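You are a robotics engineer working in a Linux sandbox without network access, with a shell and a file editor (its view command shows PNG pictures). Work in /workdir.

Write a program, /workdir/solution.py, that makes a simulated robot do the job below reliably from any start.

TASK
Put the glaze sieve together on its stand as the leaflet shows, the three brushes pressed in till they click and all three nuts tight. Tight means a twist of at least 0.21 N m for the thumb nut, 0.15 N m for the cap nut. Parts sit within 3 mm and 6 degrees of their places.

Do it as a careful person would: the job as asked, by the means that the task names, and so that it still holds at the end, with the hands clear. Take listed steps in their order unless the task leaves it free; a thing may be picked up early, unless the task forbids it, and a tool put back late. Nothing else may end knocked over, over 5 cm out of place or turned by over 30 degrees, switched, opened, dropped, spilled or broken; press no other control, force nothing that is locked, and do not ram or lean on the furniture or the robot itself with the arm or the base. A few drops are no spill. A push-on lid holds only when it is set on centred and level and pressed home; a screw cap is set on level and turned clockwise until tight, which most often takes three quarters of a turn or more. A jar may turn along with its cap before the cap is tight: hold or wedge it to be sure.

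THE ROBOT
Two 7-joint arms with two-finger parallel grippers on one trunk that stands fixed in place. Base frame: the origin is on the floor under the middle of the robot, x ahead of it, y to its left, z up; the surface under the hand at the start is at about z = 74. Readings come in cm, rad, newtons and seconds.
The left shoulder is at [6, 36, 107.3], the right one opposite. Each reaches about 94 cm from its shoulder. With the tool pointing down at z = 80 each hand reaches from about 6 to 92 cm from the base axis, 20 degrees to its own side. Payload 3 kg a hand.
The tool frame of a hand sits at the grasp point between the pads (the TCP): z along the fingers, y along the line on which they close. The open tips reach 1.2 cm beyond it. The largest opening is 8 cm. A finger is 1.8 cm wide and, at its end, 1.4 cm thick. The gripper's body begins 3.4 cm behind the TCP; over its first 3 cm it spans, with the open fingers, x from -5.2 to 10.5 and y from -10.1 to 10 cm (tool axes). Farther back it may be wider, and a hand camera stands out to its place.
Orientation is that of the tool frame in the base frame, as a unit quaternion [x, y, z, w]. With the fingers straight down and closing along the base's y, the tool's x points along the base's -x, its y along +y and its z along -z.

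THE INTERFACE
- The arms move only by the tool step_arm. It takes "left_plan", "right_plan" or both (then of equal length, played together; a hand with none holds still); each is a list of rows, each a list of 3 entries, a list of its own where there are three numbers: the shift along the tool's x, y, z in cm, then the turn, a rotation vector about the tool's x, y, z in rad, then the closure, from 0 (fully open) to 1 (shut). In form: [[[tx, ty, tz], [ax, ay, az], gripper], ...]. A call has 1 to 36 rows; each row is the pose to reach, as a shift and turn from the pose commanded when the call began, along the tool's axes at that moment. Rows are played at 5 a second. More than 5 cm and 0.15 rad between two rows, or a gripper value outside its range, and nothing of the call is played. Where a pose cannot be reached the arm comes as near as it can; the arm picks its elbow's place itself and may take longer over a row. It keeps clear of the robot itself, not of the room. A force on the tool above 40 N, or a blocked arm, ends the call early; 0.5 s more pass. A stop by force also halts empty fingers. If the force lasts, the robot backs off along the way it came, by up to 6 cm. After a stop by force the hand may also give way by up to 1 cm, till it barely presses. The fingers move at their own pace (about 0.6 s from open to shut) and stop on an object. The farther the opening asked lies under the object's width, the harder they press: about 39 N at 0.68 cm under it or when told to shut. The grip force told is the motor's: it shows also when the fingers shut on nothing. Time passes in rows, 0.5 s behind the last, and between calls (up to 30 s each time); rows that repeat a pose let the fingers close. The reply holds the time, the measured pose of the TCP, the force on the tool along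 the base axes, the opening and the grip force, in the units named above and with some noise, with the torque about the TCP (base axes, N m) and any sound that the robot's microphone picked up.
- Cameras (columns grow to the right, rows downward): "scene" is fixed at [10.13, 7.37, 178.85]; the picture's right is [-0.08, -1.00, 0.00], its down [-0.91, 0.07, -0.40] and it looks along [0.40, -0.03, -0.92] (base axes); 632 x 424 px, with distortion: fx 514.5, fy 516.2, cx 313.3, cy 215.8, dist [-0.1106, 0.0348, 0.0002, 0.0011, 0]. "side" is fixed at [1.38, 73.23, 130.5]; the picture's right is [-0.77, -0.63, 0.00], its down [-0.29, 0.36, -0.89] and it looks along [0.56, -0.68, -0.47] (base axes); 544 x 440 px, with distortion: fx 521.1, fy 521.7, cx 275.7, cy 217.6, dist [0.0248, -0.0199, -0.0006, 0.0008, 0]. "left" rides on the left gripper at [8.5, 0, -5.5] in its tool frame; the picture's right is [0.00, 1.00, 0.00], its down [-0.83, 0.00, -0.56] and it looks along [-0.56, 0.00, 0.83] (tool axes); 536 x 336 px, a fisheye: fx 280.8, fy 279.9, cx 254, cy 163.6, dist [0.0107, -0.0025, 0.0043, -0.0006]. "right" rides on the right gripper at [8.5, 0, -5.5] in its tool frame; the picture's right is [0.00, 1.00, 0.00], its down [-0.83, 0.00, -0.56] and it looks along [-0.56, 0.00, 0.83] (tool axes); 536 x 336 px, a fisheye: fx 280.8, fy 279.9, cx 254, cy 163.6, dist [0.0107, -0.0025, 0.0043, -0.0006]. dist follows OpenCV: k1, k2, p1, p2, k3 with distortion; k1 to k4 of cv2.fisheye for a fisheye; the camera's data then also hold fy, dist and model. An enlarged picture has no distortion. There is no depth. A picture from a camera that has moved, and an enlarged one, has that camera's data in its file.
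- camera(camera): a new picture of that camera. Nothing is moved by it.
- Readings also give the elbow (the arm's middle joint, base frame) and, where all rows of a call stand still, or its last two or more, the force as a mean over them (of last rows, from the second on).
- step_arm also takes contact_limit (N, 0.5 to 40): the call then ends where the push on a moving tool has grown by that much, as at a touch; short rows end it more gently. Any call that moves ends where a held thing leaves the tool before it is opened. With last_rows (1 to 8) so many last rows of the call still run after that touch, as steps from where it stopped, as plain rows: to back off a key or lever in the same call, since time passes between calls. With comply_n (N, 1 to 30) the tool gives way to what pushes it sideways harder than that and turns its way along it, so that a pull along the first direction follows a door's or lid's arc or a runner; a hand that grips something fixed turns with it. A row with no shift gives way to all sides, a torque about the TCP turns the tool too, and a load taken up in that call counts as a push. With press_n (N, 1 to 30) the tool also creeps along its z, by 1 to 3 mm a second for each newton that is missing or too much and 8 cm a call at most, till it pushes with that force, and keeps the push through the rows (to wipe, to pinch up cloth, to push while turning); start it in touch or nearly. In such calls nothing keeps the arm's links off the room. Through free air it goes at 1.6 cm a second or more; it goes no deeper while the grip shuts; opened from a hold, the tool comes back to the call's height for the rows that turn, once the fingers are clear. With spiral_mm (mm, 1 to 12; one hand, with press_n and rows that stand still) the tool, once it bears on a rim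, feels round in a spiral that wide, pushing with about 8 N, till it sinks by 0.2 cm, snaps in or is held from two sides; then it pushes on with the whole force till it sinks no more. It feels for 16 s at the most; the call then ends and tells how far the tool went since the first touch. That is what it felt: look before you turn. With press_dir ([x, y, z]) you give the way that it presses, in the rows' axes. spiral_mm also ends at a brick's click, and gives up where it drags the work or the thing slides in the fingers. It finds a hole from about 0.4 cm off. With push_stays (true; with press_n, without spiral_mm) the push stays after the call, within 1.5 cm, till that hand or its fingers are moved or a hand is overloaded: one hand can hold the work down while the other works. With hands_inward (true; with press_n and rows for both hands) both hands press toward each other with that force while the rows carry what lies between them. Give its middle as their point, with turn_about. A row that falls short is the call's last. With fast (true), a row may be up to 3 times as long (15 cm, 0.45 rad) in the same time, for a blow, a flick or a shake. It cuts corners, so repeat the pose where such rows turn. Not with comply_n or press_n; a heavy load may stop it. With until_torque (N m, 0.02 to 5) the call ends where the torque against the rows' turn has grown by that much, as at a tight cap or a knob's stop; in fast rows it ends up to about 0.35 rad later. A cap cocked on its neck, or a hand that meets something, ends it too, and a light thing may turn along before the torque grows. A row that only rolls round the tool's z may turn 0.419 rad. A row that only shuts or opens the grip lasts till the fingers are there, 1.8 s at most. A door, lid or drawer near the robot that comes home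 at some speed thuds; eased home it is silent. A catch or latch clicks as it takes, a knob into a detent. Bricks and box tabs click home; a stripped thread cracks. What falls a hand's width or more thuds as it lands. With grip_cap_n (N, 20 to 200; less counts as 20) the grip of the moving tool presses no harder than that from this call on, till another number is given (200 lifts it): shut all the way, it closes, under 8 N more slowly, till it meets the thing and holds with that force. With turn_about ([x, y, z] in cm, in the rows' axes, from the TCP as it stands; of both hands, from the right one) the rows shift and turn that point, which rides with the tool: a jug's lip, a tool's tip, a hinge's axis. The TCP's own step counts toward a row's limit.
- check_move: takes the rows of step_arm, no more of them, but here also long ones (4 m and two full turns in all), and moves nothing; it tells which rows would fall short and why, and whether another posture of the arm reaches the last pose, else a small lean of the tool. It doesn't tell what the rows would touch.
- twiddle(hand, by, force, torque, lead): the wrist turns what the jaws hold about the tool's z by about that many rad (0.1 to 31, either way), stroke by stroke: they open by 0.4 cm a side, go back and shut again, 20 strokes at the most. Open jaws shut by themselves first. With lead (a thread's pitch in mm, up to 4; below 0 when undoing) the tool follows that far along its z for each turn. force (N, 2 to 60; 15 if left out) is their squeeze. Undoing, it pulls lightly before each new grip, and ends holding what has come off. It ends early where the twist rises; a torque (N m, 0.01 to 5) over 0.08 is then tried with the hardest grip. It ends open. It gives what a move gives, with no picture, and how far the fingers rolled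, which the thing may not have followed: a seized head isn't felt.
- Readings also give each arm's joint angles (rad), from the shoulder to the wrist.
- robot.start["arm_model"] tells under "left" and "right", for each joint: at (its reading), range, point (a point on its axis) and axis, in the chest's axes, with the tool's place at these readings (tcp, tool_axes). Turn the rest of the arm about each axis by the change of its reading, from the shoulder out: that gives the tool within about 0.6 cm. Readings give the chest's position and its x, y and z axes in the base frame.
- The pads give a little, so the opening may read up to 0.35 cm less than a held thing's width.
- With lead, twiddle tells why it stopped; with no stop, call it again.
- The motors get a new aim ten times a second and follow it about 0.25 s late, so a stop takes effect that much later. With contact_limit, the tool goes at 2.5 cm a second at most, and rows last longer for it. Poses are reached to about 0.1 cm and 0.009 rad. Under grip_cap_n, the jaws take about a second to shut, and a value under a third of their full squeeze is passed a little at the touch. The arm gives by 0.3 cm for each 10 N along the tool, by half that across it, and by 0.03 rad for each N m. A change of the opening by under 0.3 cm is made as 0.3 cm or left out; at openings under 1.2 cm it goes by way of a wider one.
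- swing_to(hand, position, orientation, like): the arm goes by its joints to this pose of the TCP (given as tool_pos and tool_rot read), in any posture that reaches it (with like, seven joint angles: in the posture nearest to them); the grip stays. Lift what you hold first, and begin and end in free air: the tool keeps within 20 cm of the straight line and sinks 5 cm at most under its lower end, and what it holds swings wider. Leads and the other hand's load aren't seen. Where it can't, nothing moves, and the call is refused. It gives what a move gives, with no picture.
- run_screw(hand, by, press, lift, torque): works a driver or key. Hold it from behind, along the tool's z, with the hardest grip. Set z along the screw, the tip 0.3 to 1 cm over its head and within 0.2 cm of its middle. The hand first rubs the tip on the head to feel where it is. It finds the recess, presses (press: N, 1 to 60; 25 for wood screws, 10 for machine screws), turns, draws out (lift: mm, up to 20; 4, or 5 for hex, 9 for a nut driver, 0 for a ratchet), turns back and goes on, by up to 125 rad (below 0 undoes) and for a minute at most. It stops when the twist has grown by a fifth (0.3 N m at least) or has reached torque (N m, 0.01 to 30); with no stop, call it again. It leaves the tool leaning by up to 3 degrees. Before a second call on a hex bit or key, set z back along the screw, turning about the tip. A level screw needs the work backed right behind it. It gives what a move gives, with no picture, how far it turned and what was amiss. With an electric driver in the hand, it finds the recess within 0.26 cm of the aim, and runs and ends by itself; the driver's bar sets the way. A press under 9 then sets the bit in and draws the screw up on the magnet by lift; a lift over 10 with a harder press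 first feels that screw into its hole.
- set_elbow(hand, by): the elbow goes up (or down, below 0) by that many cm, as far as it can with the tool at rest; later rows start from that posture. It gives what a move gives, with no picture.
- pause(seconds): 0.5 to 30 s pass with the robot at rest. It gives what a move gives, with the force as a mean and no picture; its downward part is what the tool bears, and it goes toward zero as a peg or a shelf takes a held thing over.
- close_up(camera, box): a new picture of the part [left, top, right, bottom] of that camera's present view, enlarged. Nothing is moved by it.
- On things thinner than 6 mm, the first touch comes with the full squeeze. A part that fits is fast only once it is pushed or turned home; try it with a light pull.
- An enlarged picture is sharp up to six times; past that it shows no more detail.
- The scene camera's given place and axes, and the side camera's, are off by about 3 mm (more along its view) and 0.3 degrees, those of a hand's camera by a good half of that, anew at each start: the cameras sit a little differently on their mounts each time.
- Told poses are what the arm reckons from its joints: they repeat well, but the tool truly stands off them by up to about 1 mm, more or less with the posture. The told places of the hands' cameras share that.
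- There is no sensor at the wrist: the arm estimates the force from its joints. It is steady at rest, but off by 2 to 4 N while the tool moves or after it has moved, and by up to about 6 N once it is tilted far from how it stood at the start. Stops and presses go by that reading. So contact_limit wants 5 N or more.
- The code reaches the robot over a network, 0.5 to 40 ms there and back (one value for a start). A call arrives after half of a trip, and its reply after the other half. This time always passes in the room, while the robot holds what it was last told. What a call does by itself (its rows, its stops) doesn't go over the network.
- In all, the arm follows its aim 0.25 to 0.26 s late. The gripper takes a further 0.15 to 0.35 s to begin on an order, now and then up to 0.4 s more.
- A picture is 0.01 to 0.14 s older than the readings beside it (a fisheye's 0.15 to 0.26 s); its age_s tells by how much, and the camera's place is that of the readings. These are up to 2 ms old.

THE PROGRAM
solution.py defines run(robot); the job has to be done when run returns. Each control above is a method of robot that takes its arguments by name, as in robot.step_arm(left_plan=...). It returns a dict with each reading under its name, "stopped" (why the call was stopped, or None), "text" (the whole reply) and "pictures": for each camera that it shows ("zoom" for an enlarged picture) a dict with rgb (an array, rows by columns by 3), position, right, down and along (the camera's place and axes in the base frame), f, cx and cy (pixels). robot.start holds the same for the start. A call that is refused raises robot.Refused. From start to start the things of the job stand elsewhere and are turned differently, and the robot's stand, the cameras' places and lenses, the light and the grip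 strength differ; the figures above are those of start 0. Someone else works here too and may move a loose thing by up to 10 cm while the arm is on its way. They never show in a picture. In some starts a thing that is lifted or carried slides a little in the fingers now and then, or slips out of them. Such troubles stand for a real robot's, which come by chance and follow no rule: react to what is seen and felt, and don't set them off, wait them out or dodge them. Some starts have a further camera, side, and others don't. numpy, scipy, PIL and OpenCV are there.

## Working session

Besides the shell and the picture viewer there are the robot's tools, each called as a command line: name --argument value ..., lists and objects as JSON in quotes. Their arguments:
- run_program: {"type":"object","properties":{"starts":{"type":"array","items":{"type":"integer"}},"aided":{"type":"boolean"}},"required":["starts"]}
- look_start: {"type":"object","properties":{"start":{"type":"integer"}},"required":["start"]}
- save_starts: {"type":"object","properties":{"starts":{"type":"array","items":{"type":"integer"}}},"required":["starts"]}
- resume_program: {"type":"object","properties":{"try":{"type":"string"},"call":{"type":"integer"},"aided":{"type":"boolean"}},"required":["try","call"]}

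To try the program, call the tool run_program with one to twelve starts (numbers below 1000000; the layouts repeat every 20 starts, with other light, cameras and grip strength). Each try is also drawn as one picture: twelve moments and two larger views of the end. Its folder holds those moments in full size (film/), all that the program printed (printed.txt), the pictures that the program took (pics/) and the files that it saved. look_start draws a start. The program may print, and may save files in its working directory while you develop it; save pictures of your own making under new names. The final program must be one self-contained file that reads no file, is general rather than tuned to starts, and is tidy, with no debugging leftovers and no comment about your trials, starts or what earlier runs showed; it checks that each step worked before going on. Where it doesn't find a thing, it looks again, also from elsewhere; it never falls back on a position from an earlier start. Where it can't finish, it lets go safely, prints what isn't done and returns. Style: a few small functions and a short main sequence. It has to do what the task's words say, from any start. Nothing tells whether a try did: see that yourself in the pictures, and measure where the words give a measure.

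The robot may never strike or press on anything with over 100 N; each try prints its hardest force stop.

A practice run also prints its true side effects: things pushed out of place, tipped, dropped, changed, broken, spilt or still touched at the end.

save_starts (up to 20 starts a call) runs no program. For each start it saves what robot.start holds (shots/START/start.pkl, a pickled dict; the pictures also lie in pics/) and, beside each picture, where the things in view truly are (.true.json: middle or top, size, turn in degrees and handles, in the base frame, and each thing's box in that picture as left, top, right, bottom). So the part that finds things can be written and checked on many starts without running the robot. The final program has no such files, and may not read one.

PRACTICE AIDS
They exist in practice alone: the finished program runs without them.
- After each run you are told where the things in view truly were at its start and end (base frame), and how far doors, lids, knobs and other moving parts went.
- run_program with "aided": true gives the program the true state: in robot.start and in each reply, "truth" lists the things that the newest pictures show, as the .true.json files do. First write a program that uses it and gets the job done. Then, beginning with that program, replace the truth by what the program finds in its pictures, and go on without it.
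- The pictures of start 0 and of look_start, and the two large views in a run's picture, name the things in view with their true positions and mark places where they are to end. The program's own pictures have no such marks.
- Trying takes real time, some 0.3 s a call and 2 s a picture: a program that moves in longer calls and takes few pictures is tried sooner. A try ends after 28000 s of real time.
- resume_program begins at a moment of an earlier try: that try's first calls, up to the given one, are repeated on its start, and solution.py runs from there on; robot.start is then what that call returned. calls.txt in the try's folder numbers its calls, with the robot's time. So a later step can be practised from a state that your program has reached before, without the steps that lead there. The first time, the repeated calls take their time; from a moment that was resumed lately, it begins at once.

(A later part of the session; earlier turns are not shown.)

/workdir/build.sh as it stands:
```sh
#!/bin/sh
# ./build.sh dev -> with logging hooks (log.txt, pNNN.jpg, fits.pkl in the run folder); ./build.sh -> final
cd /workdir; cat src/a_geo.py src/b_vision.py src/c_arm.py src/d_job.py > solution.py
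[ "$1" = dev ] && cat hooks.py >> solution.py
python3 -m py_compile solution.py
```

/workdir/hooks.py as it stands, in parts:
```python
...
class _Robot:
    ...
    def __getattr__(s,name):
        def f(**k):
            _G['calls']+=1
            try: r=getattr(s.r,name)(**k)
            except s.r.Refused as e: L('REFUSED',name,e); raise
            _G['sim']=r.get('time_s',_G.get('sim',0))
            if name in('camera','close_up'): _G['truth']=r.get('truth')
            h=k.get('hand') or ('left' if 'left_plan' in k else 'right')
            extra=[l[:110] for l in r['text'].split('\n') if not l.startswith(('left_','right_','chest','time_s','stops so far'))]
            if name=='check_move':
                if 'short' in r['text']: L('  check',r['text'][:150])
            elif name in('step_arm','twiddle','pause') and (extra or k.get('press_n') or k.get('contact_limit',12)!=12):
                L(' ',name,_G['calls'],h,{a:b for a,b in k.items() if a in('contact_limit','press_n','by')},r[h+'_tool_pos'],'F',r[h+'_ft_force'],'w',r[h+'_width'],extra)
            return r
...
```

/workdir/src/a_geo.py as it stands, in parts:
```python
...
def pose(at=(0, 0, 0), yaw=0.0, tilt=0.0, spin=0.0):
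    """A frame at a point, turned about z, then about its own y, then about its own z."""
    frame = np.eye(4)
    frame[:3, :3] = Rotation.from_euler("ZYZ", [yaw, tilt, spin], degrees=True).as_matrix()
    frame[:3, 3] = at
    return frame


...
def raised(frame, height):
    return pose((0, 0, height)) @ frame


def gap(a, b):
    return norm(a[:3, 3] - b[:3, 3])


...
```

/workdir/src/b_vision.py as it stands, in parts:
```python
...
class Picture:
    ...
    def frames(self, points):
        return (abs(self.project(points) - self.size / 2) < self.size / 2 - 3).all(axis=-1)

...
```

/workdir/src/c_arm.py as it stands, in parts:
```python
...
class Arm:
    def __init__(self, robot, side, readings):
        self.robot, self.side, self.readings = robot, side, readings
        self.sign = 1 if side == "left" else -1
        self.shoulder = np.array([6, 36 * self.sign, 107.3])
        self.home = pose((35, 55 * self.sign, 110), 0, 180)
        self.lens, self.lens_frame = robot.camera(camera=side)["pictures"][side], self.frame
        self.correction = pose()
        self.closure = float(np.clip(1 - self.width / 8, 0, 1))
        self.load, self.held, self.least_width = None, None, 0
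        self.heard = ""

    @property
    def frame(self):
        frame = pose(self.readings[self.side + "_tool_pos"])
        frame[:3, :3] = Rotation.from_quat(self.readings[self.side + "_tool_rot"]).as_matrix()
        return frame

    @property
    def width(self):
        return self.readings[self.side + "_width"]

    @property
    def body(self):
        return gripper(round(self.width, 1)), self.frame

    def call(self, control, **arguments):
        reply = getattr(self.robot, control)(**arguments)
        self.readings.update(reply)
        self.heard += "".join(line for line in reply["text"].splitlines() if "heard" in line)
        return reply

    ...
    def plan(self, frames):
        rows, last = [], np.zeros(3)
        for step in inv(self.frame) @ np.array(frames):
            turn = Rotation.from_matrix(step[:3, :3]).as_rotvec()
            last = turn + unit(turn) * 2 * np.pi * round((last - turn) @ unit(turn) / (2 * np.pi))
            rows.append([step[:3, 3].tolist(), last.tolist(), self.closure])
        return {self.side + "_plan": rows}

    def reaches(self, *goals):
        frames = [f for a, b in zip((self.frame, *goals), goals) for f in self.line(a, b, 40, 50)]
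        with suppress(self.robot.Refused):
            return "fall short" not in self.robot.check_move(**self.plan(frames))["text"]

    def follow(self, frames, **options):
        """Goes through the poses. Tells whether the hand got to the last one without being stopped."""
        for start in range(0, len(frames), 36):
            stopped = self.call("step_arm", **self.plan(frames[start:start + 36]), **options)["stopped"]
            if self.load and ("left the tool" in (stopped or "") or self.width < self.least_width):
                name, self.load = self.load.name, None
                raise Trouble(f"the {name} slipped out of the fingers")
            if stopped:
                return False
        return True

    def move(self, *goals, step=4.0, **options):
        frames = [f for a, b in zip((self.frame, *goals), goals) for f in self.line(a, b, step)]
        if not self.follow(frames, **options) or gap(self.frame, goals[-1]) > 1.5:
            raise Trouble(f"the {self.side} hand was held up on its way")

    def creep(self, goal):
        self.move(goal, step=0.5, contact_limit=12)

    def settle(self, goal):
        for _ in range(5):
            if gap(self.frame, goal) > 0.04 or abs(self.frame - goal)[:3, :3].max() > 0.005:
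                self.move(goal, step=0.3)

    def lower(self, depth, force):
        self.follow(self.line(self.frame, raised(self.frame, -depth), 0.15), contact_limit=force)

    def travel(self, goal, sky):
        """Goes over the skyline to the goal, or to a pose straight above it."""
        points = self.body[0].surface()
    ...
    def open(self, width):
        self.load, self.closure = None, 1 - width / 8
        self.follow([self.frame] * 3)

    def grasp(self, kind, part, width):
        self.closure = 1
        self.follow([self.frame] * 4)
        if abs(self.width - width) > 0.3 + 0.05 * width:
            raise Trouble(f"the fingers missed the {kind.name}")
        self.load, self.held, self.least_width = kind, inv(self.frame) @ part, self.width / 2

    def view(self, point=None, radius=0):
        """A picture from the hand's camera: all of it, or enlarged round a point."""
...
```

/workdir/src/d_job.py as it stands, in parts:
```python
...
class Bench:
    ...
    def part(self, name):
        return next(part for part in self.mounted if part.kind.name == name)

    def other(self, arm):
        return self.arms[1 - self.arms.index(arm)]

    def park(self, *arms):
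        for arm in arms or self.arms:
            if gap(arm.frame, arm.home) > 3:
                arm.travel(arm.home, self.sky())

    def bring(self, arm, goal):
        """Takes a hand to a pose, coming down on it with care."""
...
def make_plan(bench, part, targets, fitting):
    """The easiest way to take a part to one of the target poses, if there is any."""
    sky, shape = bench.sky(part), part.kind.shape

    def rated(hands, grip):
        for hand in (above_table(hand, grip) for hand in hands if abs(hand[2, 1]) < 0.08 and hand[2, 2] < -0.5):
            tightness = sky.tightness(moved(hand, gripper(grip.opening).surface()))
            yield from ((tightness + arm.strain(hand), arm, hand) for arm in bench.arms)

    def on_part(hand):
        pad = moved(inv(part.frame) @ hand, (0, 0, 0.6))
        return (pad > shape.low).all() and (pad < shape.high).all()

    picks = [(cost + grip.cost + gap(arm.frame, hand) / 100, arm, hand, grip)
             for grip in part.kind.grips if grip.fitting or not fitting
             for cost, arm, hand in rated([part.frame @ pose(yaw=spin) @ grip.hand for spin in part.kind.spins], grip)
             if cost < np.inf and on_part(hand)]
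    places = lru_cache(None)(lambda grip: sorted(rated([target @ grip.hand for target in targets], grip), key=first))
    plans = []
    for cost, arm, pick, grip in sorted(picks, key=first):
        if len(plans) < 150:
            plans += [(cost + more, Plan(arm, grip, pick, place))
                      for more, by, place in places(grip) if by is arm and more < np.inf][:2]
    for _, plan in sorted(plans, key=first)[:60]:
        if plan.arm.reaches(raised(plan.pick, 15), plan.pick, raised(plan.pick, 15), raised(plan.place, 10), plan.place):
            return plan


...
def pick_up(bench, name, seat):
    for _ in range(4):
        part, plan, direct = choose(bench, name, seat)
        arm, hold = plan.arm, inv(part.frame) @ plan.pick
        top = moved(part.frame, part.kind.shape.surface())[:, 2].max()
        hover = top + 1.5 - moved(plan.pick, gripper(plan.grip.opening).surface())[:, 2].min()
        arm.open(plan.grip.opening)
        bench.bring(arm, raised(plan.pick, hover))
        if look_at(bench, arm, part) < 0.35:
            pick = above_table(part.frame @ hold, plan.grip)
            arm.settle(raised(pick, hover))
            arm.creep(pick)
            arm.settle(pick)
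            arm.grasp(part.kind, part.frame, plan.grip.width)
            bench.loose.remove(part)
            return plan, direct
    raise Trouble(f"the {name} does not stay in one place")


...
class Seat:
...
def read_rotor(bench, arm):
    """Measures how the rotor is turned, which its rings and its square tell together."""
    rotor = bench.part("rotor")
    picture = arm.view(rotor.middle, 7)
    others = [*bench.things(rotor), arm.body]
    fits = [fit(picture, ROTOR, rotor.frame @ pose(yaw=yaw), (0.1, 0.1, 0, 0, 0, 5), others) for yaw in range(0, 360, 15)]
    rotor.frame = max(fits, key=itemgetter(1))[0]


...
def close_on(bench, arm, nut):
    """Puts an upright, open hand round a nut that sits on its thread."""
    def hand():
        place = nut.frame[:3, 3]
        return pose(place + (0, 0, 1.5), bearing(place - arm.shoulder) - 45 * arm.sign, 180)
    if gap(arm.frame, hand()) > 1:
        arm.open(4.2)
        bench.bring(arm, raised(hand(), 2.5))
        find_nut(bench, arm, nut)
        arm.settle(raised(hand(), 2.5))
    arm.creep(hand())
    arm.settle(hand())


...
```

```bash
cd /workdir && sed -i "s/if not l.startswith(('left_','right_','chest','time_s','stops so far'))/if not l.startswith(('left_','right_','chest','time_s','stops so far','left joints','right joints'))/" hooks.py && tail -n +151 runs/021_start2/log.txt | sed 's/\["[a-z]* joints allow[^"]*"//' | grep -v 'meet the other arm' | grep -v 'step_arm.* \]$' | grep -v ' r3 ' | cut -c1-220 | head -90
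```

```text
 161  147 make_plan brush True None
 178  147   check right hand would fall short: row 8, 9, 10, 11 (row 8: joint 1 at its end (1 is at the shoulder); short by 2.0 cm and 0.175 rad; no clear posture reach
 179  147   check right hand would fall short: row 7, 8, 9 (row 7: joint 1 at its end (1 is at the shoulder); short by 8.3 cm and 0.75 rad; no clear posture reaches the
 191  147   check right hand would fall short: row 7, 8, 9 (row 7: joint 1 at its end (1 is at the shoulder); short by 7.4 cm and 0.646 rad; no clear posture reaches th
 192  147   check right hand would fall short: row 2, 3, 4, 5, 6, 7 (row 2: the arm is stretched; short by 0.4 cm and 0.0 rad; no clear posture reaches the last pose fr
 194  147   check right hand would fall short: row 2, 3, 4, 5, 6, 7 (row 2: the arm is stretched; short by 1.7 cm and 0.017 rad; no clear posture reaches the last pose 
 195  147   check right hand would fall short: row 2, 3, 4, 5, 6, 7 (row 2: the arm is stretched; short by 2.0 cm and 0.017 rad; no clear posture reaches the last pose 
 195  147   check right hand would fall short: row 2, 3, 4, 5, 6, 7, 8 (row 2: the arm is stretched; short by 2.1 cm and 0.017 rad; no clear posture reaches the last po
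 195  147 make_plan brush True None
 229  147 make_plan brush True None
 260  147 make_plan brush False None
 295  147 make_plan brush False None
 332  147 make_plan brush False None
 332  147 pick_up TROUBLE no hand can get at the brush
 335  165 free_hands ok
 361  165 make_plan brush True ('right', array([ 75.41, -15.28,  77.49, 150.  ,   0.  ,  10.  ]), array([ 55.76,   5.38,  84.44, 122.14,   0.  ,  10.  ]))
 367  190 recognise p070 brush r2 0.78 [ 75.6  -15.05  74.  ] y0.0 t0.0
 367  190 look_at ok 0.30
 373  202 pick_up ok
 382  214    fit aim p071 BRUSH 0.79 [55.83  5.25 84.52] y-28.2 t1.2 d [ 0.08 -0.05 -0.01] ERR [ 0.02 -0.03 -0.01] y8 t0
 382  214    fit aim p071 ROTOR 0.69 [57.54  2.61 82.2 ] y122.0 t0.0 d [0.03 0.02 0.  ] ERR [ 0.    0.01 -0.05] y32 t0
 382  214 aim goal [ 55.79   5.43  84.5  121.88   0.29   8.85] held [-0.53 -0.01  3.51]
 384  216    fit aim p072 BRUSH 0.74 [55.81  5.43 83.58] y-28.2 t0.2 d [-0.    0.06  0.  ] ERR [ 0.02  0.02 -0.05] y8 t1
 384  216    fit aim p072 ROTOR 0.69 [57.56  2.62 82.2 ] y121.9 t0.0 d [0.02 0.01 0.  ] ERR [ 0.02  0.03 -0.05] y32 t0
 384  216 aim goal [ 55.78   5.43  84.52 121.86   0.07   9.5 ] held [-0.56 -0.03  3.53]
 390  223 set_in ok
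 394  227   step_arm 549 right {'contact_limit': 32} [55.98, 5.64, 84.23] F [-4.5, -5.1, 34.5] w 2.66 , 'heard: snap']
 394  227 press_till_click ok
 401  240 free_hands ok
 472  332 make_plan brush True ('right', array([ 79.61, -22.45,  77.49,  80.  ,   0.  ,  10.  ]), array([ 55.81,   5.42,  84.44, 121.93,   0.  ,  10.  ]))
 477  343 recognise p113 brush r2 0.75 [ 79.81 -22.23  74.  ] y0.0 t0.0
 477  343 look_at ok 0.30
 482  354 pick_up ok
 492  367    fit aim p114 BRUSH 0.81 [55.83  5.42 84.47] y42.3 t1.3 d [ 0.05 -0.05 -0.01] ERR [ 0.01 -0.05 -0.05] y-114 t0
 492  367    fit aim p114 ROTOR 0.68 [57.6   2.55 82.2 ] y117.8 t0.0 d [ 0.04 -0.07  0.  ] ERR [ 0.01 -0.02 -0.05] y28 t0
 492  367 aim goal [ 56.1    5.42  84.45 121.97   0.4    8.64] held [-0.58 -0.02  3.45]
 494  369   step_arm 676 right {'contact_limit': 12} [56.0, 5.45, 87.77] F [-0.6, -1.2, 0.3] w 2.65 , 'stopped in row 2 (right hand): the force on the tool changed by as much as was asked; the commanded pose now l']
 494  369 set_in TROUBLE the right hand was held up on its way
 502  380 stand_down ok
 506  390 free_hands ok
 559  464 make_plan brush True ('right', array([ 42.59,  15.96,  77.49, 130.  ,   0.  ,  10.  ]), array([ 55.81,   5.42,  84.44, 121.93,   0.  ,  10.  ]))
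 566  476 recognise p141 brush r2 0.78 [42.59 15.95 74.  ] y0.0 t0.0
 566  476 look_at ok 0.01
 571  487 pick_up ok
 579  498    fit aim p142 BRUSH 0.78 [55.88  5.27 84.39] y-8.3 t0.8 d [ 0.07 -0.04 -0.09] ERR [ 0.07 -0.01 -0.03] y-123 t0
 579  498    fit aim p142 ROTOR 0.67 [57.62  2.54 82.2 ] y114.9 t0.0 d [ 0.07 -0.08  0.  ] ERR [-0.02 -0.01 -0.05] y25 t0
 579  498 aim goal [ 56.25   5.54  84.57 121.56   0.11   9.47] held [-0.59  0.01  3.57]
 581  499   step_arm 778 right {'contact_limit': 12} [56.11, 5.52, 87.8] F [-0.2, 0.3, 1.8] w 2.65 , 'stopped in row 2 (right hand): the force on the tool changed by as much as was asked; the commanded pose now l']
 581  499 set_in TROUBLE the right hand was held up on its way
 588  510 stand_down ok
 593  520 free_hands ok
 650  595 make_plan brush True ('right', array([ 42.65,  15.9 ,  77.49, 130.  ,   0.  ,  10.  ]), array([ 55.81,   5.42,  84.44, 121.93,   0.  ,  10.  ]))
 656  607 recognise p169 brush r2 0.78 [42.67 15.91 74.  ] y0.0 t0.0
 656  607 look_at ok 0.02
 661  618 pick_up ok
 669  629    fit aim p170 BRUSH 0.84 [55.84  5.37 84.42] y-7.9 t1.1 d [ 0.01 -0.04  0.02] ERR [ 0.04  0.   -0.01] y-131 t0
 669  629    fit aim p170 ROTOR 0.67 [57.59  2.56 82.2 ] y110.9 t0.0 d [ 0.03 -0.07  0.  ] ERR [-0.    0.03 -0.05] y21 t0
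 669  629 aim goal [ 56.44   5.65  84.47 121.97  -0.21   8.91] held [-0.55  0.04  3.48]
 671  630   step_arm 880 right {'contact_limit': 12} [56.33, 5.73, 87.74] F [-0.9, -1.1, -0.7] w 2.66 , 'stopped in row 3 (right hand): the force on the tool changed by as much as was asked; the commanded pose now l']
 671  630 set_in TROUBLE the right hand was held up on its way
 680  642 stand_down ok
 684  651 free_hands ok
 759  744 make_plan brush True ('right', array([ 42.69,  15.89,  77.49, 130.  ,   0.  ,  10.  ]), array([ 55.81,   5.42,  84.44, 121.93,   0.  ,  10.  ]))
 765  757 recognise p208 brush r2 0.76 [42.69 15.88 74.  ] y0.0 t0.0
 765  757 look_at ok 0.01
 767  760 pick_up ok
 775  771    fit aim p209 BRUSH 0.76 [55.79  5.38 84.54] y-7.6 t1.2 d [ 0.01 -0.1  -0.02] ERR [-0.02  0.01 -0.08] y-139 t0
 775  771    fit aim p209 ROTOR 0.48 [57.59  2.53 82.2 ] y118.3 t0.0 d [ 0.04 -0.09  0.  ] ERR [-0.1  -0.04 -0.05] y18 t0
 775  771 aim goal [ 56.09   5.43  84.44 122.12  -0.13   8.96] held [-0.58  0.05  3.44]
 777  772   step_arm 1002 right {'contact_limit': 12} [55.98, 5.48, 87.71] F [-0.8, 0.2, 0.6] w 2.66 , 'stopped in row 2 (right hand): the force on the tool changed by as much as was asked; the commanded pose now l']
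 777  772 set_in TROUBLE the right hand was held up on its way
 785  784 stand_down ok
 790  794 free_hands ok
```

```bash
cd /workdir && grep -rh "commanded pose now" runs/*/printed.txt runs/*/calls.txt 2>/dev/null | cut -c1-400 | sed 's/.*stopped/stopped/' | head -5; sed -n '545,553p' runs/021_start2/calls.txt | cut -c1-300; grep -n "step_arm 54[5-9]\|step_arm 55[0-3]" runs/021_start2/log.txt | cut -c1-130; ls runs/021_start2 | head -8; du -sh runs/021_start2; df -h . | tail -1
```

```text
stopped in row 12 (left hand): the force on the tool changed by as much as was asked; the commanded pose now lies on the row's line, as far along as the tool got"]
stopped in row 15 (right hand): the force on the tool changed by as much as was asked; the commanded pose now lies on the row's line, as far along as the tool got"]
stopped in row 15 (right hand): the force on the tool changed by as much as was asked; the commanded pose now lies on the row's line, as far along as the tool got"]
stopped in row 15 (right hand): the force on the tool changed by as much as was asked; the commanded pose now lies on the row's line, as far along as the tool got"]
stopped in row 15 (right hand): the force on the tool changed by as much as was asked; the commanded pose now lies on the row's line, as far along as the tool got"]
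545 218.5 s step_arm
546 219.2 s step_arm
547 220.0 s step_arm
548 223.9 s step_arm
549 227.2 s step_arm
550 229.7 s step_arm
551 231.0 s step_arm
552 233.2 s step_arm
553 240.1 s step_arm
559: 386  218   step_arm 545 right {} [55.77, 5.47, 86.88] F [0.0, -1.2, -1.9] w 2.66 ["right joints allow a turn about the tool's
560: 386  219   step_arm 546 right {} [55.77, 5.45, 86.76] F [0.3, -1.3, -2.0] w 2.66 ["right joints allow a turn about the tool's
561: 387  220   step_arm 547 right {} [55.78, 5.4, 86.8] F [0.4, -0.8, -2.2] w 2.66 ["right joints allow a turn about the tool's z
562: 390  223   step_arm 548 right {'contact_limit': 10} [55.83, 5.47, 84.56] F [-1.4, -0.4, 5.1] w 2.66 ["right joints allow a tu
564: 394  227   step_arm 549 right {'contact_limit': 32} [55.98, 5.64, 84.23] F [-4.5, -5.1, 34.5] w 2.66 ["right joints allow a t
566: 396  229   step_arm 550 right {} [56.05, 5.6, 84.23] F [-0.2, -0.5, -0.4] w 3.95 ["right joints allow a turn about the tool's
567: 397  231   step_arm 551 right {} [55.84, 5.38, 85.1] F [0.1, -0.6, -1.4] w 3.95 ["right joints allow a turn about the tool's 
568: 398  233   step_arm 552 right {} [55.86, 5.35, 96.13] F [0.0, -0.9, -1.3] w 3.95 ["right joints allow a turn about the tool's
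569: 401  240   step_arm 553 right {} [34.94, -55.07, 109.86] F [0.9, 0.1, -0.6] w 3.95 ["right joints allow a turn about the tool
calls.txt
film
film.png
fits.pkl
log.txt
p001.jpg
p002.jpg
p003.jpg
99M	runs/021_start2
/dev/vda        252G  2.4G   79G   3% /
```

```bash
cd /workdir && cat > ed.py <<'EOF'
import sys
def rep(path, old, new, n=1):
    s=open(path).read()
    if s.count(old)!=n: print('!!! MATCHES',s.count(old),'for',old[:70]); return
    open(path,'w').write(s.replace(old,new))
A,B,C,D,H='src/a_geo.py','src/b_vision.py','src/c_arm.py','src/d_job.py','hooks.py'
EOF
python3 - <<'EOF'
from ed import *
rep(C,'''        self.heard = ""

''','''        self.heard, self.shortfall = "", np.zeros(3)

''')
rep(C,'''    @property
    def width(self):''','''    @property
    def commanded(self):
        return pose(self.shortfall) @ self.frame

    @property
    def width(self):''')
rep(C,"for step in inv(self.frame) @ np.array(frames):","for step in inv(self.commanded) @ np.array(frames):")
rep(C,'''            stopped = self.call("step_arm", **self.plan(frames[start:start + 36]), **options)["stopped"]
''','''            rows = frames[start:start + 36]
            stopped = self.call("step_arm", **self.plan(rows), **options)["stopped"]
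            self.shortfall = (rows[-1] - self.frame)[:3, 3] * (not stopped and gap(rows[-1], self.frame) > 0.2)
''')
rep(C,'''        for _ in range(5):
            if gap(self.frame, goal) > 0.04 or abs(self.frame - goal)[:3, :3].max() > 0.005:
                self.move(goal, step=0.3)
''','''        self.creep(goal)
        for _ in range(5):
            miss = (goal - self.frame)[:3, 3]
            if norm(miss * (1, 1, 0.4)) > 0.05:
                self.follow([pose(0.6 * miss) @ self.frame])
''')
rep(C,"self.follow([self.frame] * 3)","self.follow([self.commanded] * 3)")
rep(C,"self.follow([self.frame] * 4)","self.follow([self.commanded] * 4)")
rep(C,'''contact_limit=force)
''','''contact_limit=force)
        if self.shortfall.any():
            self.follow([self.frame])
''')
rep(D,'''            arm.creep(pick)
''','')
rep(D,'''    arm.creep(hand())
''','')
rep(D,'''        if plan.arm.reaches(raised(plan.pick, 15)''','''        bench.park(bench.other(plan.arm))
        if plan.arm.reaches(raised(plan.pick, 15)''')
rep(D,'''    rotor = bench.part("rotor")
    picture = arm.view(rotor.middle, 7)''','''    rotor = bench.part("rotor")
    bench.bring(arm, bench.stand @ pose((0, 0, 22), 0, 180))
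    picture = arm.view(rotor.middle, 7)''')
EOF
./build.sh dev
```

```text
(no output)
```

run_program --starts '[2,7,10,11]' --aided true

```text
start 2: the program ran to its end; ended at 124 s after 99 calls; force stops 0; side effects: sv screen is still touched; picture: runs/022_start2/film.png
truly, at the start (base frame, cm): mesh screen middle [39.9, 26.7, 75.8], turned -170.0 degrees; brush rotor middle [43.0, -15.5, 78.9], turned -30.0 degrees; sieve hopper middle [60.2, 35.0, 77.0], turned -56.0 degrees; sieve bridge middle [70.0, -24.0, 74.6], turned -88.0 degrees; brass bush middle [58.6, -13.0, 75.1], turned -155.0 degrees; sieve crank middle [51.3, -35.2, 76.3], turned 98.0 degrees; sieve brush middle [81.4, -28.4, 75.7], turned -111.0 degrees; sieve brush middle [75.6, -15.1, 75.7], turned 36.0 degrees; sieve brush middle [79.8, -22.2, 75.7], turned -157.0 degrees; thumb nut middle [72.9, 1.0, 74.7], turned -166.0 degrees; thumb nut middle [62.9, -20.4, 74.7], turned -136.0 degrees; cap nut middle [45.3, 5.1, 74.9], turned 92.0 degrees; catch bowl middle [57.5, 2.6, 76.3], turned 2.0 degrees; leaflet middle [89.9, 4.3, 87.3], turned -86.0 degrees
truly, at the end (base frame, cm): mesh screen middle [54.3, 4.3, 91.1], turned -160.0 degrees; brush rotor middle [43.0, -15.5, 78.9], turned -30.0 degrees; sieve hopper middle [60.2, 35.0, 77.0], turned -56.0 degrees; sieve bridge middle [70.0, -24.0, 74.6], turned -88.0 degrees; brass bush middle [58.6, -13.0, 75.1], turned -155.0 degrees; sieve crank middle [51.3, -35.2, 76.3], turned 98.0 degrees; sieve brush middle [81.4, -28.4, 75.7], turned -111.0 degrees; sieve brush middle [75.6, -15.1, 75.7], turned 36.0 degrees; sieve brush middle [79.8, -22.2, 75.7], turned -157.0 degrees; thumb nut middle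 [72.9, 1.0, 74.7], turned -166.0 degrees; thumb nut middle [62.9, -20.4, 74.7], turned -136.0 degrees; cap nut middle [45.3, 5.1, 74.9], turned 92.0 degrees; catch bowl middle [57.5, 2.6, 76.3], turned 2.0 degrees; leaflet middle [89.9, 4.3, 87.3], turned -86.0 degrees
the left hand was held up on its way; looking again
Stopped: the left hand was held up on its way. Not done: screen, rotor, brush 1, brush 2, brush 3, hopper, bridge, bush, left thumb nut, right thumb nut, crank, cap nut.
real 166 s

start 7: the program ran to its end; ended at 1092 s after 837 calls; force stops 0; side effects: none; picture: runs/022_start7/film.png
truly, at the start (base frame, cm): mesh screen middle [38.6, 37.7, 75.8], turned 13.0 degrees; brush rotor middle [43.6, -11.4, 78.9], turned -125.0 degrees; sieve hopper middle [56.8, 35.4, 77.0], turned -95.0 degrees; sieve bridge middle [53.6, -14.3, 74.6], turned -96.0 degrees; brass bush middle [39.2, -25.9, 75.1], turned -158.0 degrees; sieve crank middle [68.8, -19.2, 76.3], turned -177.0 degrees; sieve brush middle [30.6, -25.4, 75.7], turned 155.0 degrees; sieve brush middle [42.1, 2.2, 75.7], turned 151.0 degrees; sieve brush middle [69.0, -11.9, 75.7], turned -54.0 degrees; thumb nut middle [61.5, -2.0, 74.7], turned 43.0 degrees; thumb nut middle [60.5, 5.2, 74.7], turned 128.0 degrees; cap nut middle [65.1, 22.6, 74.9], turned -103.0 degrees; catch bowl middle [50.7, 12.3, 76.3], turned -1.0 degrees; leaflet middle [78.1, 14.9, 87.3], turned -90.0 degrees
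truly, at the end (base frame, cm): mesh screen middle [50.6, 12.3, 82.2], turned 8.0 degrees; brush rotor middle [51.4, 12.4, 87.1], turned -88.0 degrees; sieve hopper middle [50.7, 12.3, 84.0], turned -148.0 degrees; sieve bridge middle [50.6, 12.3, 87.6], turned -91.0 degrees; brass bush middle [50.6, 12.3, 88.1], turned -129.0 degrees; sieve crank middle [68.8, -19.2, 76.3], turned -177.0 degrees; sieve brush middle [53.9, 12.5, 82.6], turned 52.0 degrees; sieve brush middle [48.8, 15.1, 82.6], turned 55.0 degrees; sieve brush middle [49.1, 9.4, 82.6], turned 12.0 degrees; thumb nut middle [49.3, 23.1, 89.0], turned -173.0 degrees; thumb nut middle [60.5, 5.2, 74.7], turned 128.0 degrees; cap nut middle [65.1, 22.6, 74.9], turned -103.0 degrees
the brush does not click; looking again
the left hand was held up on its way; looking again
the thumb nut does not sit in its place; looking again
no hand can get at the thumb nut; looking again
no hand can get at the thumb nut; looking again
no hand can get at the thumb nut; looking again
no hand can get at the thumb nut; looking again
Stopped: no hand can get at the thumb nut. Not done: left thumb nut, right thumb nut, crank, cap nut.
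real 1261 s

start 10: the program ran to its end; ended at 698 s after 538 calls; force stops 1, the hardest at 40 N; side effects: none; picture: runs/022_start10/film.png
truly, at the start (base frame, cm): mesh screen middle [49.1, 31.5, 75.8], turned -13.0 degrees; brush rotor middle [39.4, -20.0, 78.9], turned 61.0 degrees; sieve hopper middle [67.1, 18.9, 77.0], turned -16.0 degrees; sieve bridge middle [61.4, -20.9, 74.6], turned -180.0 degrees; brass bush middle [47.3, -26.6, 75.1], turned 155.0 degrees; sieve crank middle [72.9, -38.3, 76.3], turned -152.0 degrees; sieve brush middle [48.7, -32.1, 75.7], turned -120.0 degrees; sieve brush middle [72.4, -1.8, 75.7], turned -143.0 degrees; sieve brush middle [62.9, -38.3, 75.7], turned 79.0 degrees; thumb nut middle [44.0, 8.4, 74.7], turned 161.0 degrees; thumb nut middle [43.2, 1.0, 74.7], turned 123.0 degrees; cap nut middle [68.8, 4.2, 74.9], turned -27.0 degrees; catch bowl middle [57.4, -2.3, 76.3], turned -11.0 degrees
truly, at the end (base frame, cm): mesh screen middle [57.4, -2.3, 82.2], turned -25.0 degrees; brush rotor middle [56.9, -1.6, 87.1], turned 39.0 degrees; sieve hopper middle [67.1, 18.9, 77.0], turned -16.0 degrees; sieve bridge middle [61.4, -20.9, 74.6], turned -180.0 degrees; brass bush middle [47.3, -26.6, 75.1], turned 155.0 degrees; sieve crank middle [72.9, -38.3, 76.3], turned -152.0 degrees; sieve brush middle [55.3, 0.3, 82.6], turned -66.0 degrees; sieve brush middle [60.7, -1.7, 82.6], turned 114.0 degrees; sieve brush middle [56.2, -5.3, 82.6], turned -104.0 degrees; thumb nut middle [44.0, 8.4, 74.7], turned 161.0 degrees; thumb nut middle [43.2, 1.0, 74.7], turned 123.0 degrees; cap nut middle [68.8, 4.2, 74.9], turned -27.0 degrees
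the right hand was held up on its way; looking again
the fingers missed the brush; looking again
the brush does not go in; looking again
the brush does not sit in its place; looking again
Stopped: the brush is nowhere to be seen. Not done: brush 3, hopper, bridge, bush, left thumb nut, right thumb nut, crank, cap nut.
real 927 s

start 11: the program ran to its end; ended at 337 s after 319 calls; force stops 0; side effects: none; picture: runs/022_start11/film.png
truly, at the start (base frame, cm): mesh screen middle [48.5, 24.3, 75.8], turned -4.0 degrees; brush rotor middle [54.7, -33.2, 78.9], turned 140.0 degrees; sieve hopper middle [65.3, 28.7, 77.0], turned 99.0 degrees; sieve bridge middle [73.0, -24.2, 74.6], turned -53.0 degrees; brass bush middle [86.4, -18.4, 75.1], turned -94.0 degrees; sieve crank middle [52.4, -12.9, 76.3], turned -116.0 degrees; sieve brush middle [79.9, 18.5, 75.7], turned -163.0 degrees; sieve brush middle [53.3, 5.9, 75.7], turned -151.0 degrees; sieve brush middle [56.2, -21.0, 75.7], turned 47.0 degrees; thumb nut middle [42.3, 10.9, 74.7], turned -9.0 degrees; thumb nut middle [53.1, -1.5, 74.7], turned -179.0 degrees; cap nut middle [70.9, -8.6, 74.9], turned -55.0 degrees; catch bowl middle [63.0, 7.1, 76.3], turned 9.0 degrees
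truly, at the end (base frame, cm): mesh screen middle [51.2, 20.5, 76.1], turned -3.0 degrees; brush rotor middle [54.7, -33.2, 78.9], turned 140.0 degrees; sieve hopper middle [65.3, 28.7, 77.0], turned 99.0 degrees; sieve bridge middle [73.0, -24.2, 74.6], turned -53.0 degrees; brass bush middle [86.4, -18.4, 75.1], turned -94.0 degrees; sieve crank middle [52.4, -12.9, 76.3], turned -116.0 degrees; sieve brush middle [79.9, 18.5, 75.7], turned -163.0 degrees; sieve brush middle [53.3, 5.9, 75.7], turned -151.0 degrees; sieve brush middle [56.2, -21.0, 75.7], turned 47.0 degrees; thumb nut middle [42.3, 10.9, 74.7], turned -9.0 degrees; thumb nut middle [53.1, -1.5, 74.7], turned -179.0 degrees; cap nut middle [70.9, -8.6, 74.9], turned -55.0 degrees
the screen slipped out of the fingers; looking again
the left hand was held up on its way; looking again
the fingers missed the screen; looking again
the fingers missed the screen; looking again
the fingers missed the screen; looking again
Stopped: the fingers missed the screen. Not done: screen, rotor, brush 1, brush 2, brush 3, hopper, bridge, bush, left thumb nut, right thumb nut, crank, cap nut.
real 466 s
```

```bash
cd /workdir && cat > lg <<'EOF'
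#!/bin/sh
# lg RUN START [pattern-from] [n]: brief log
f=runs/$1_start$2/log.txt
awk -v p="$3" 'p==""||$0~p{on=1} on' $f | grep -v ' r3 ' | sed "s/the force on the tool changed by as much as was asked.*/CONTACT/; s/stopped in //; s/contact_limit/cl/; s/array//g; s/  */ /g; s/ hand would fall short//" | cut -c1-${W:-170} | head -${4:-60}
EOF
chmod +x lg; ./lg 022 2 MOUNT; echo; ./lg 022 11 MOUNT 40
```

```text
 98 40 === MOUNT screen call 57
 98 40 make_plan screen True ('left', ([ 40.02, 26.74, 77.2 , -60. , 0. , 0. ]), ([ 57.5 , 2.48, 83.6 , -57.85, 0. , 0. ]))
 106 72 recognise p038 screen r2 0.73 [39.86 26.7 74. ] y0.0 t0.0
 106 72 look_at ok 0.16
 116 84 pick_up ok
 130 96 fit aim p039 SCREEN 0.76 [57.2 2.48 82.51] y2.7 t0.9 d [-0.23 -0.11 -0.05] ERR [ 0.02 -0.01 0.01] y-164 t0
 131 96 fit aim p039 STAND 0.65 [57.49 2.59 74. ] y2.0 t0.0 d [-0.01 0.11 0. ] 
 131 96 aim goal [ 57.47 2.41 84.11 -57.64 0.86 0.03] held [0.14 0.06 3.71]
 134 98 fit aim p040 SCREEN 0.82 [57.19 2.36 82.17] y2.7 t0.2 d [-0.01 -0.03 -0.02] ERR [-0.01 -0.03 -0.03] y-164 t0
 134 98 fit aim p040 STAND 0.66 [57.5 2.6 74. ] y2.0 t0.0 d [0.01 0.01 0. ] 
 134 98 aim goal [ 57.51 2.47 84.09 -57.64 0.48 0.12] held [0.11 0.02 3.69]
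 142 106 step_arm 94 left {'cl': 10} [56.96, 2.04, 85.1] F [-0.5, -1.6, -1.1] w 1.11 []
 159 119 step_arm 96 left {'press_n': 9} [55.75, 2.14, 84.55] F [0.8, -3.4, 8.7] w 1.12 ['the left tool went since the first touch: [-0.81, 0.46, -0.15]']
 162 120 set_in TROUBLE the left hand was held up on its way
 164 122 stand_down TROUBLE the left hand was held up on its way
 164 122 free_hands TROUBLE the left hand was held up on its way
 166 123 stand_down TROUBLE the left hand was held up on its way
 166 123 free_hands TROUBLE the left hand was held up on its way

 105 39 === MOUNT screen call 57
 105 39 make_plan screen True ('left', ([ 48.55, 24.33, 77.2 , -60. , 0. , 0. ]), ([ 63.08, 7.19, 83.6 , -50.77, 0. , 0. ]))
 114 73 recognise p039 screen r2 0.72 [48.6 24.31 74. ] y0.0 t0.0
 114 73 look_at ok 0.05
 118 78 pick_up ok
 121 80 step_arm 70 left {} [52.0, 20.22, 86.13] F [-0.3, -0.2, 0.0] w 0.0 ['row 7 (left hand): the held thing left the tool; the commanded pose is now the measured one']
 121 80 set_in TROUBLE the screen slipped out of the fingers
 126 88 free_hands ok
 178 88 make_plan screen True ('left', ([ 51.4 , 20.64, 77.2 , -60. , 0. , 0. ]), ([ 63.08, 7.19, 83.6 , -50.77, 0. , 0. ]))
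 186 123 recognise p072 screen r2 0.58 [51.31 20.52 74. ] y0.0 t0.0
 186 123 look_at ok 0.15
 191 130 step_arm 121 left {'cl': 12} [51.07, 20.57, 77.38] F [-1.2, 0.2, 2.6] w 2.4 ['row 6 (left hand): CONTACT
 191 130 pick_up TROUBLE the left hand was held up on its way
 195 138 free_hands ok
 244 138 make_plan screen True ('left', ([ 51.43, 20.62, 77.2 , -60. , 0. , 0. ]), ([ 63.08, 7.19, 83.6 , -50.77, 0. , 0. ]))
 251 172 recognise p105 screen r2 0.57 [51.34 20.48 74. ] y0.0 t0.0
 251 172 look_at ok 0.17
 254 177 pick_up TROUBLE the fingers missed the screen
 259 186 free_hands ok
 315 186 make_plan screen True ('left', ([ 51.4 , 20.61, 77.2 , -60. , 0. , 0. ]), ([ 63.08, 7.19, 83.6 , -50.77, 0. , 0. ]))
 324 221 recognise p138 screen r2 0.57 [51.3 20.48 74. ] y0.0 t0.0
 324 221 look_at ok 0.17
 329 229 pick_up TROUBLE the fingers missed the screen
 335 239 free_hands ok
 387 239 make_plan screen True ('left', ([ 51.42, 20.61, 77.2 , -60. , 0. , 0. ]), ([ 63.08, 7.19, 83.6 , -50.77, 0. , 0. ]))
 395 274 recognise p171 screen r2 0.56 [51.3 20.48 74. ] y0.0 t0.0
 395 274 look_at ok 0.18
 399 281 pick_up TROUBLE the fingers missed the screen
 405 290 free_hands ok
 451 290 make_plan screen True ('left', ([ 51.37, 20.59, 77.2 , -60. , 0. , 0. ]), ([ 63.08, 7.19, 83.6 , -50.77, 0. , 0. ]))
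 458 322 recognise p204 screen r2 0.57 [51.25 20.46 74. ] y0.0 t0.0
 458 322 look_at ok 0.18
 461 327 pick_up TROUBLE the fingers missed the screen
 466 337 free_hands ok
```

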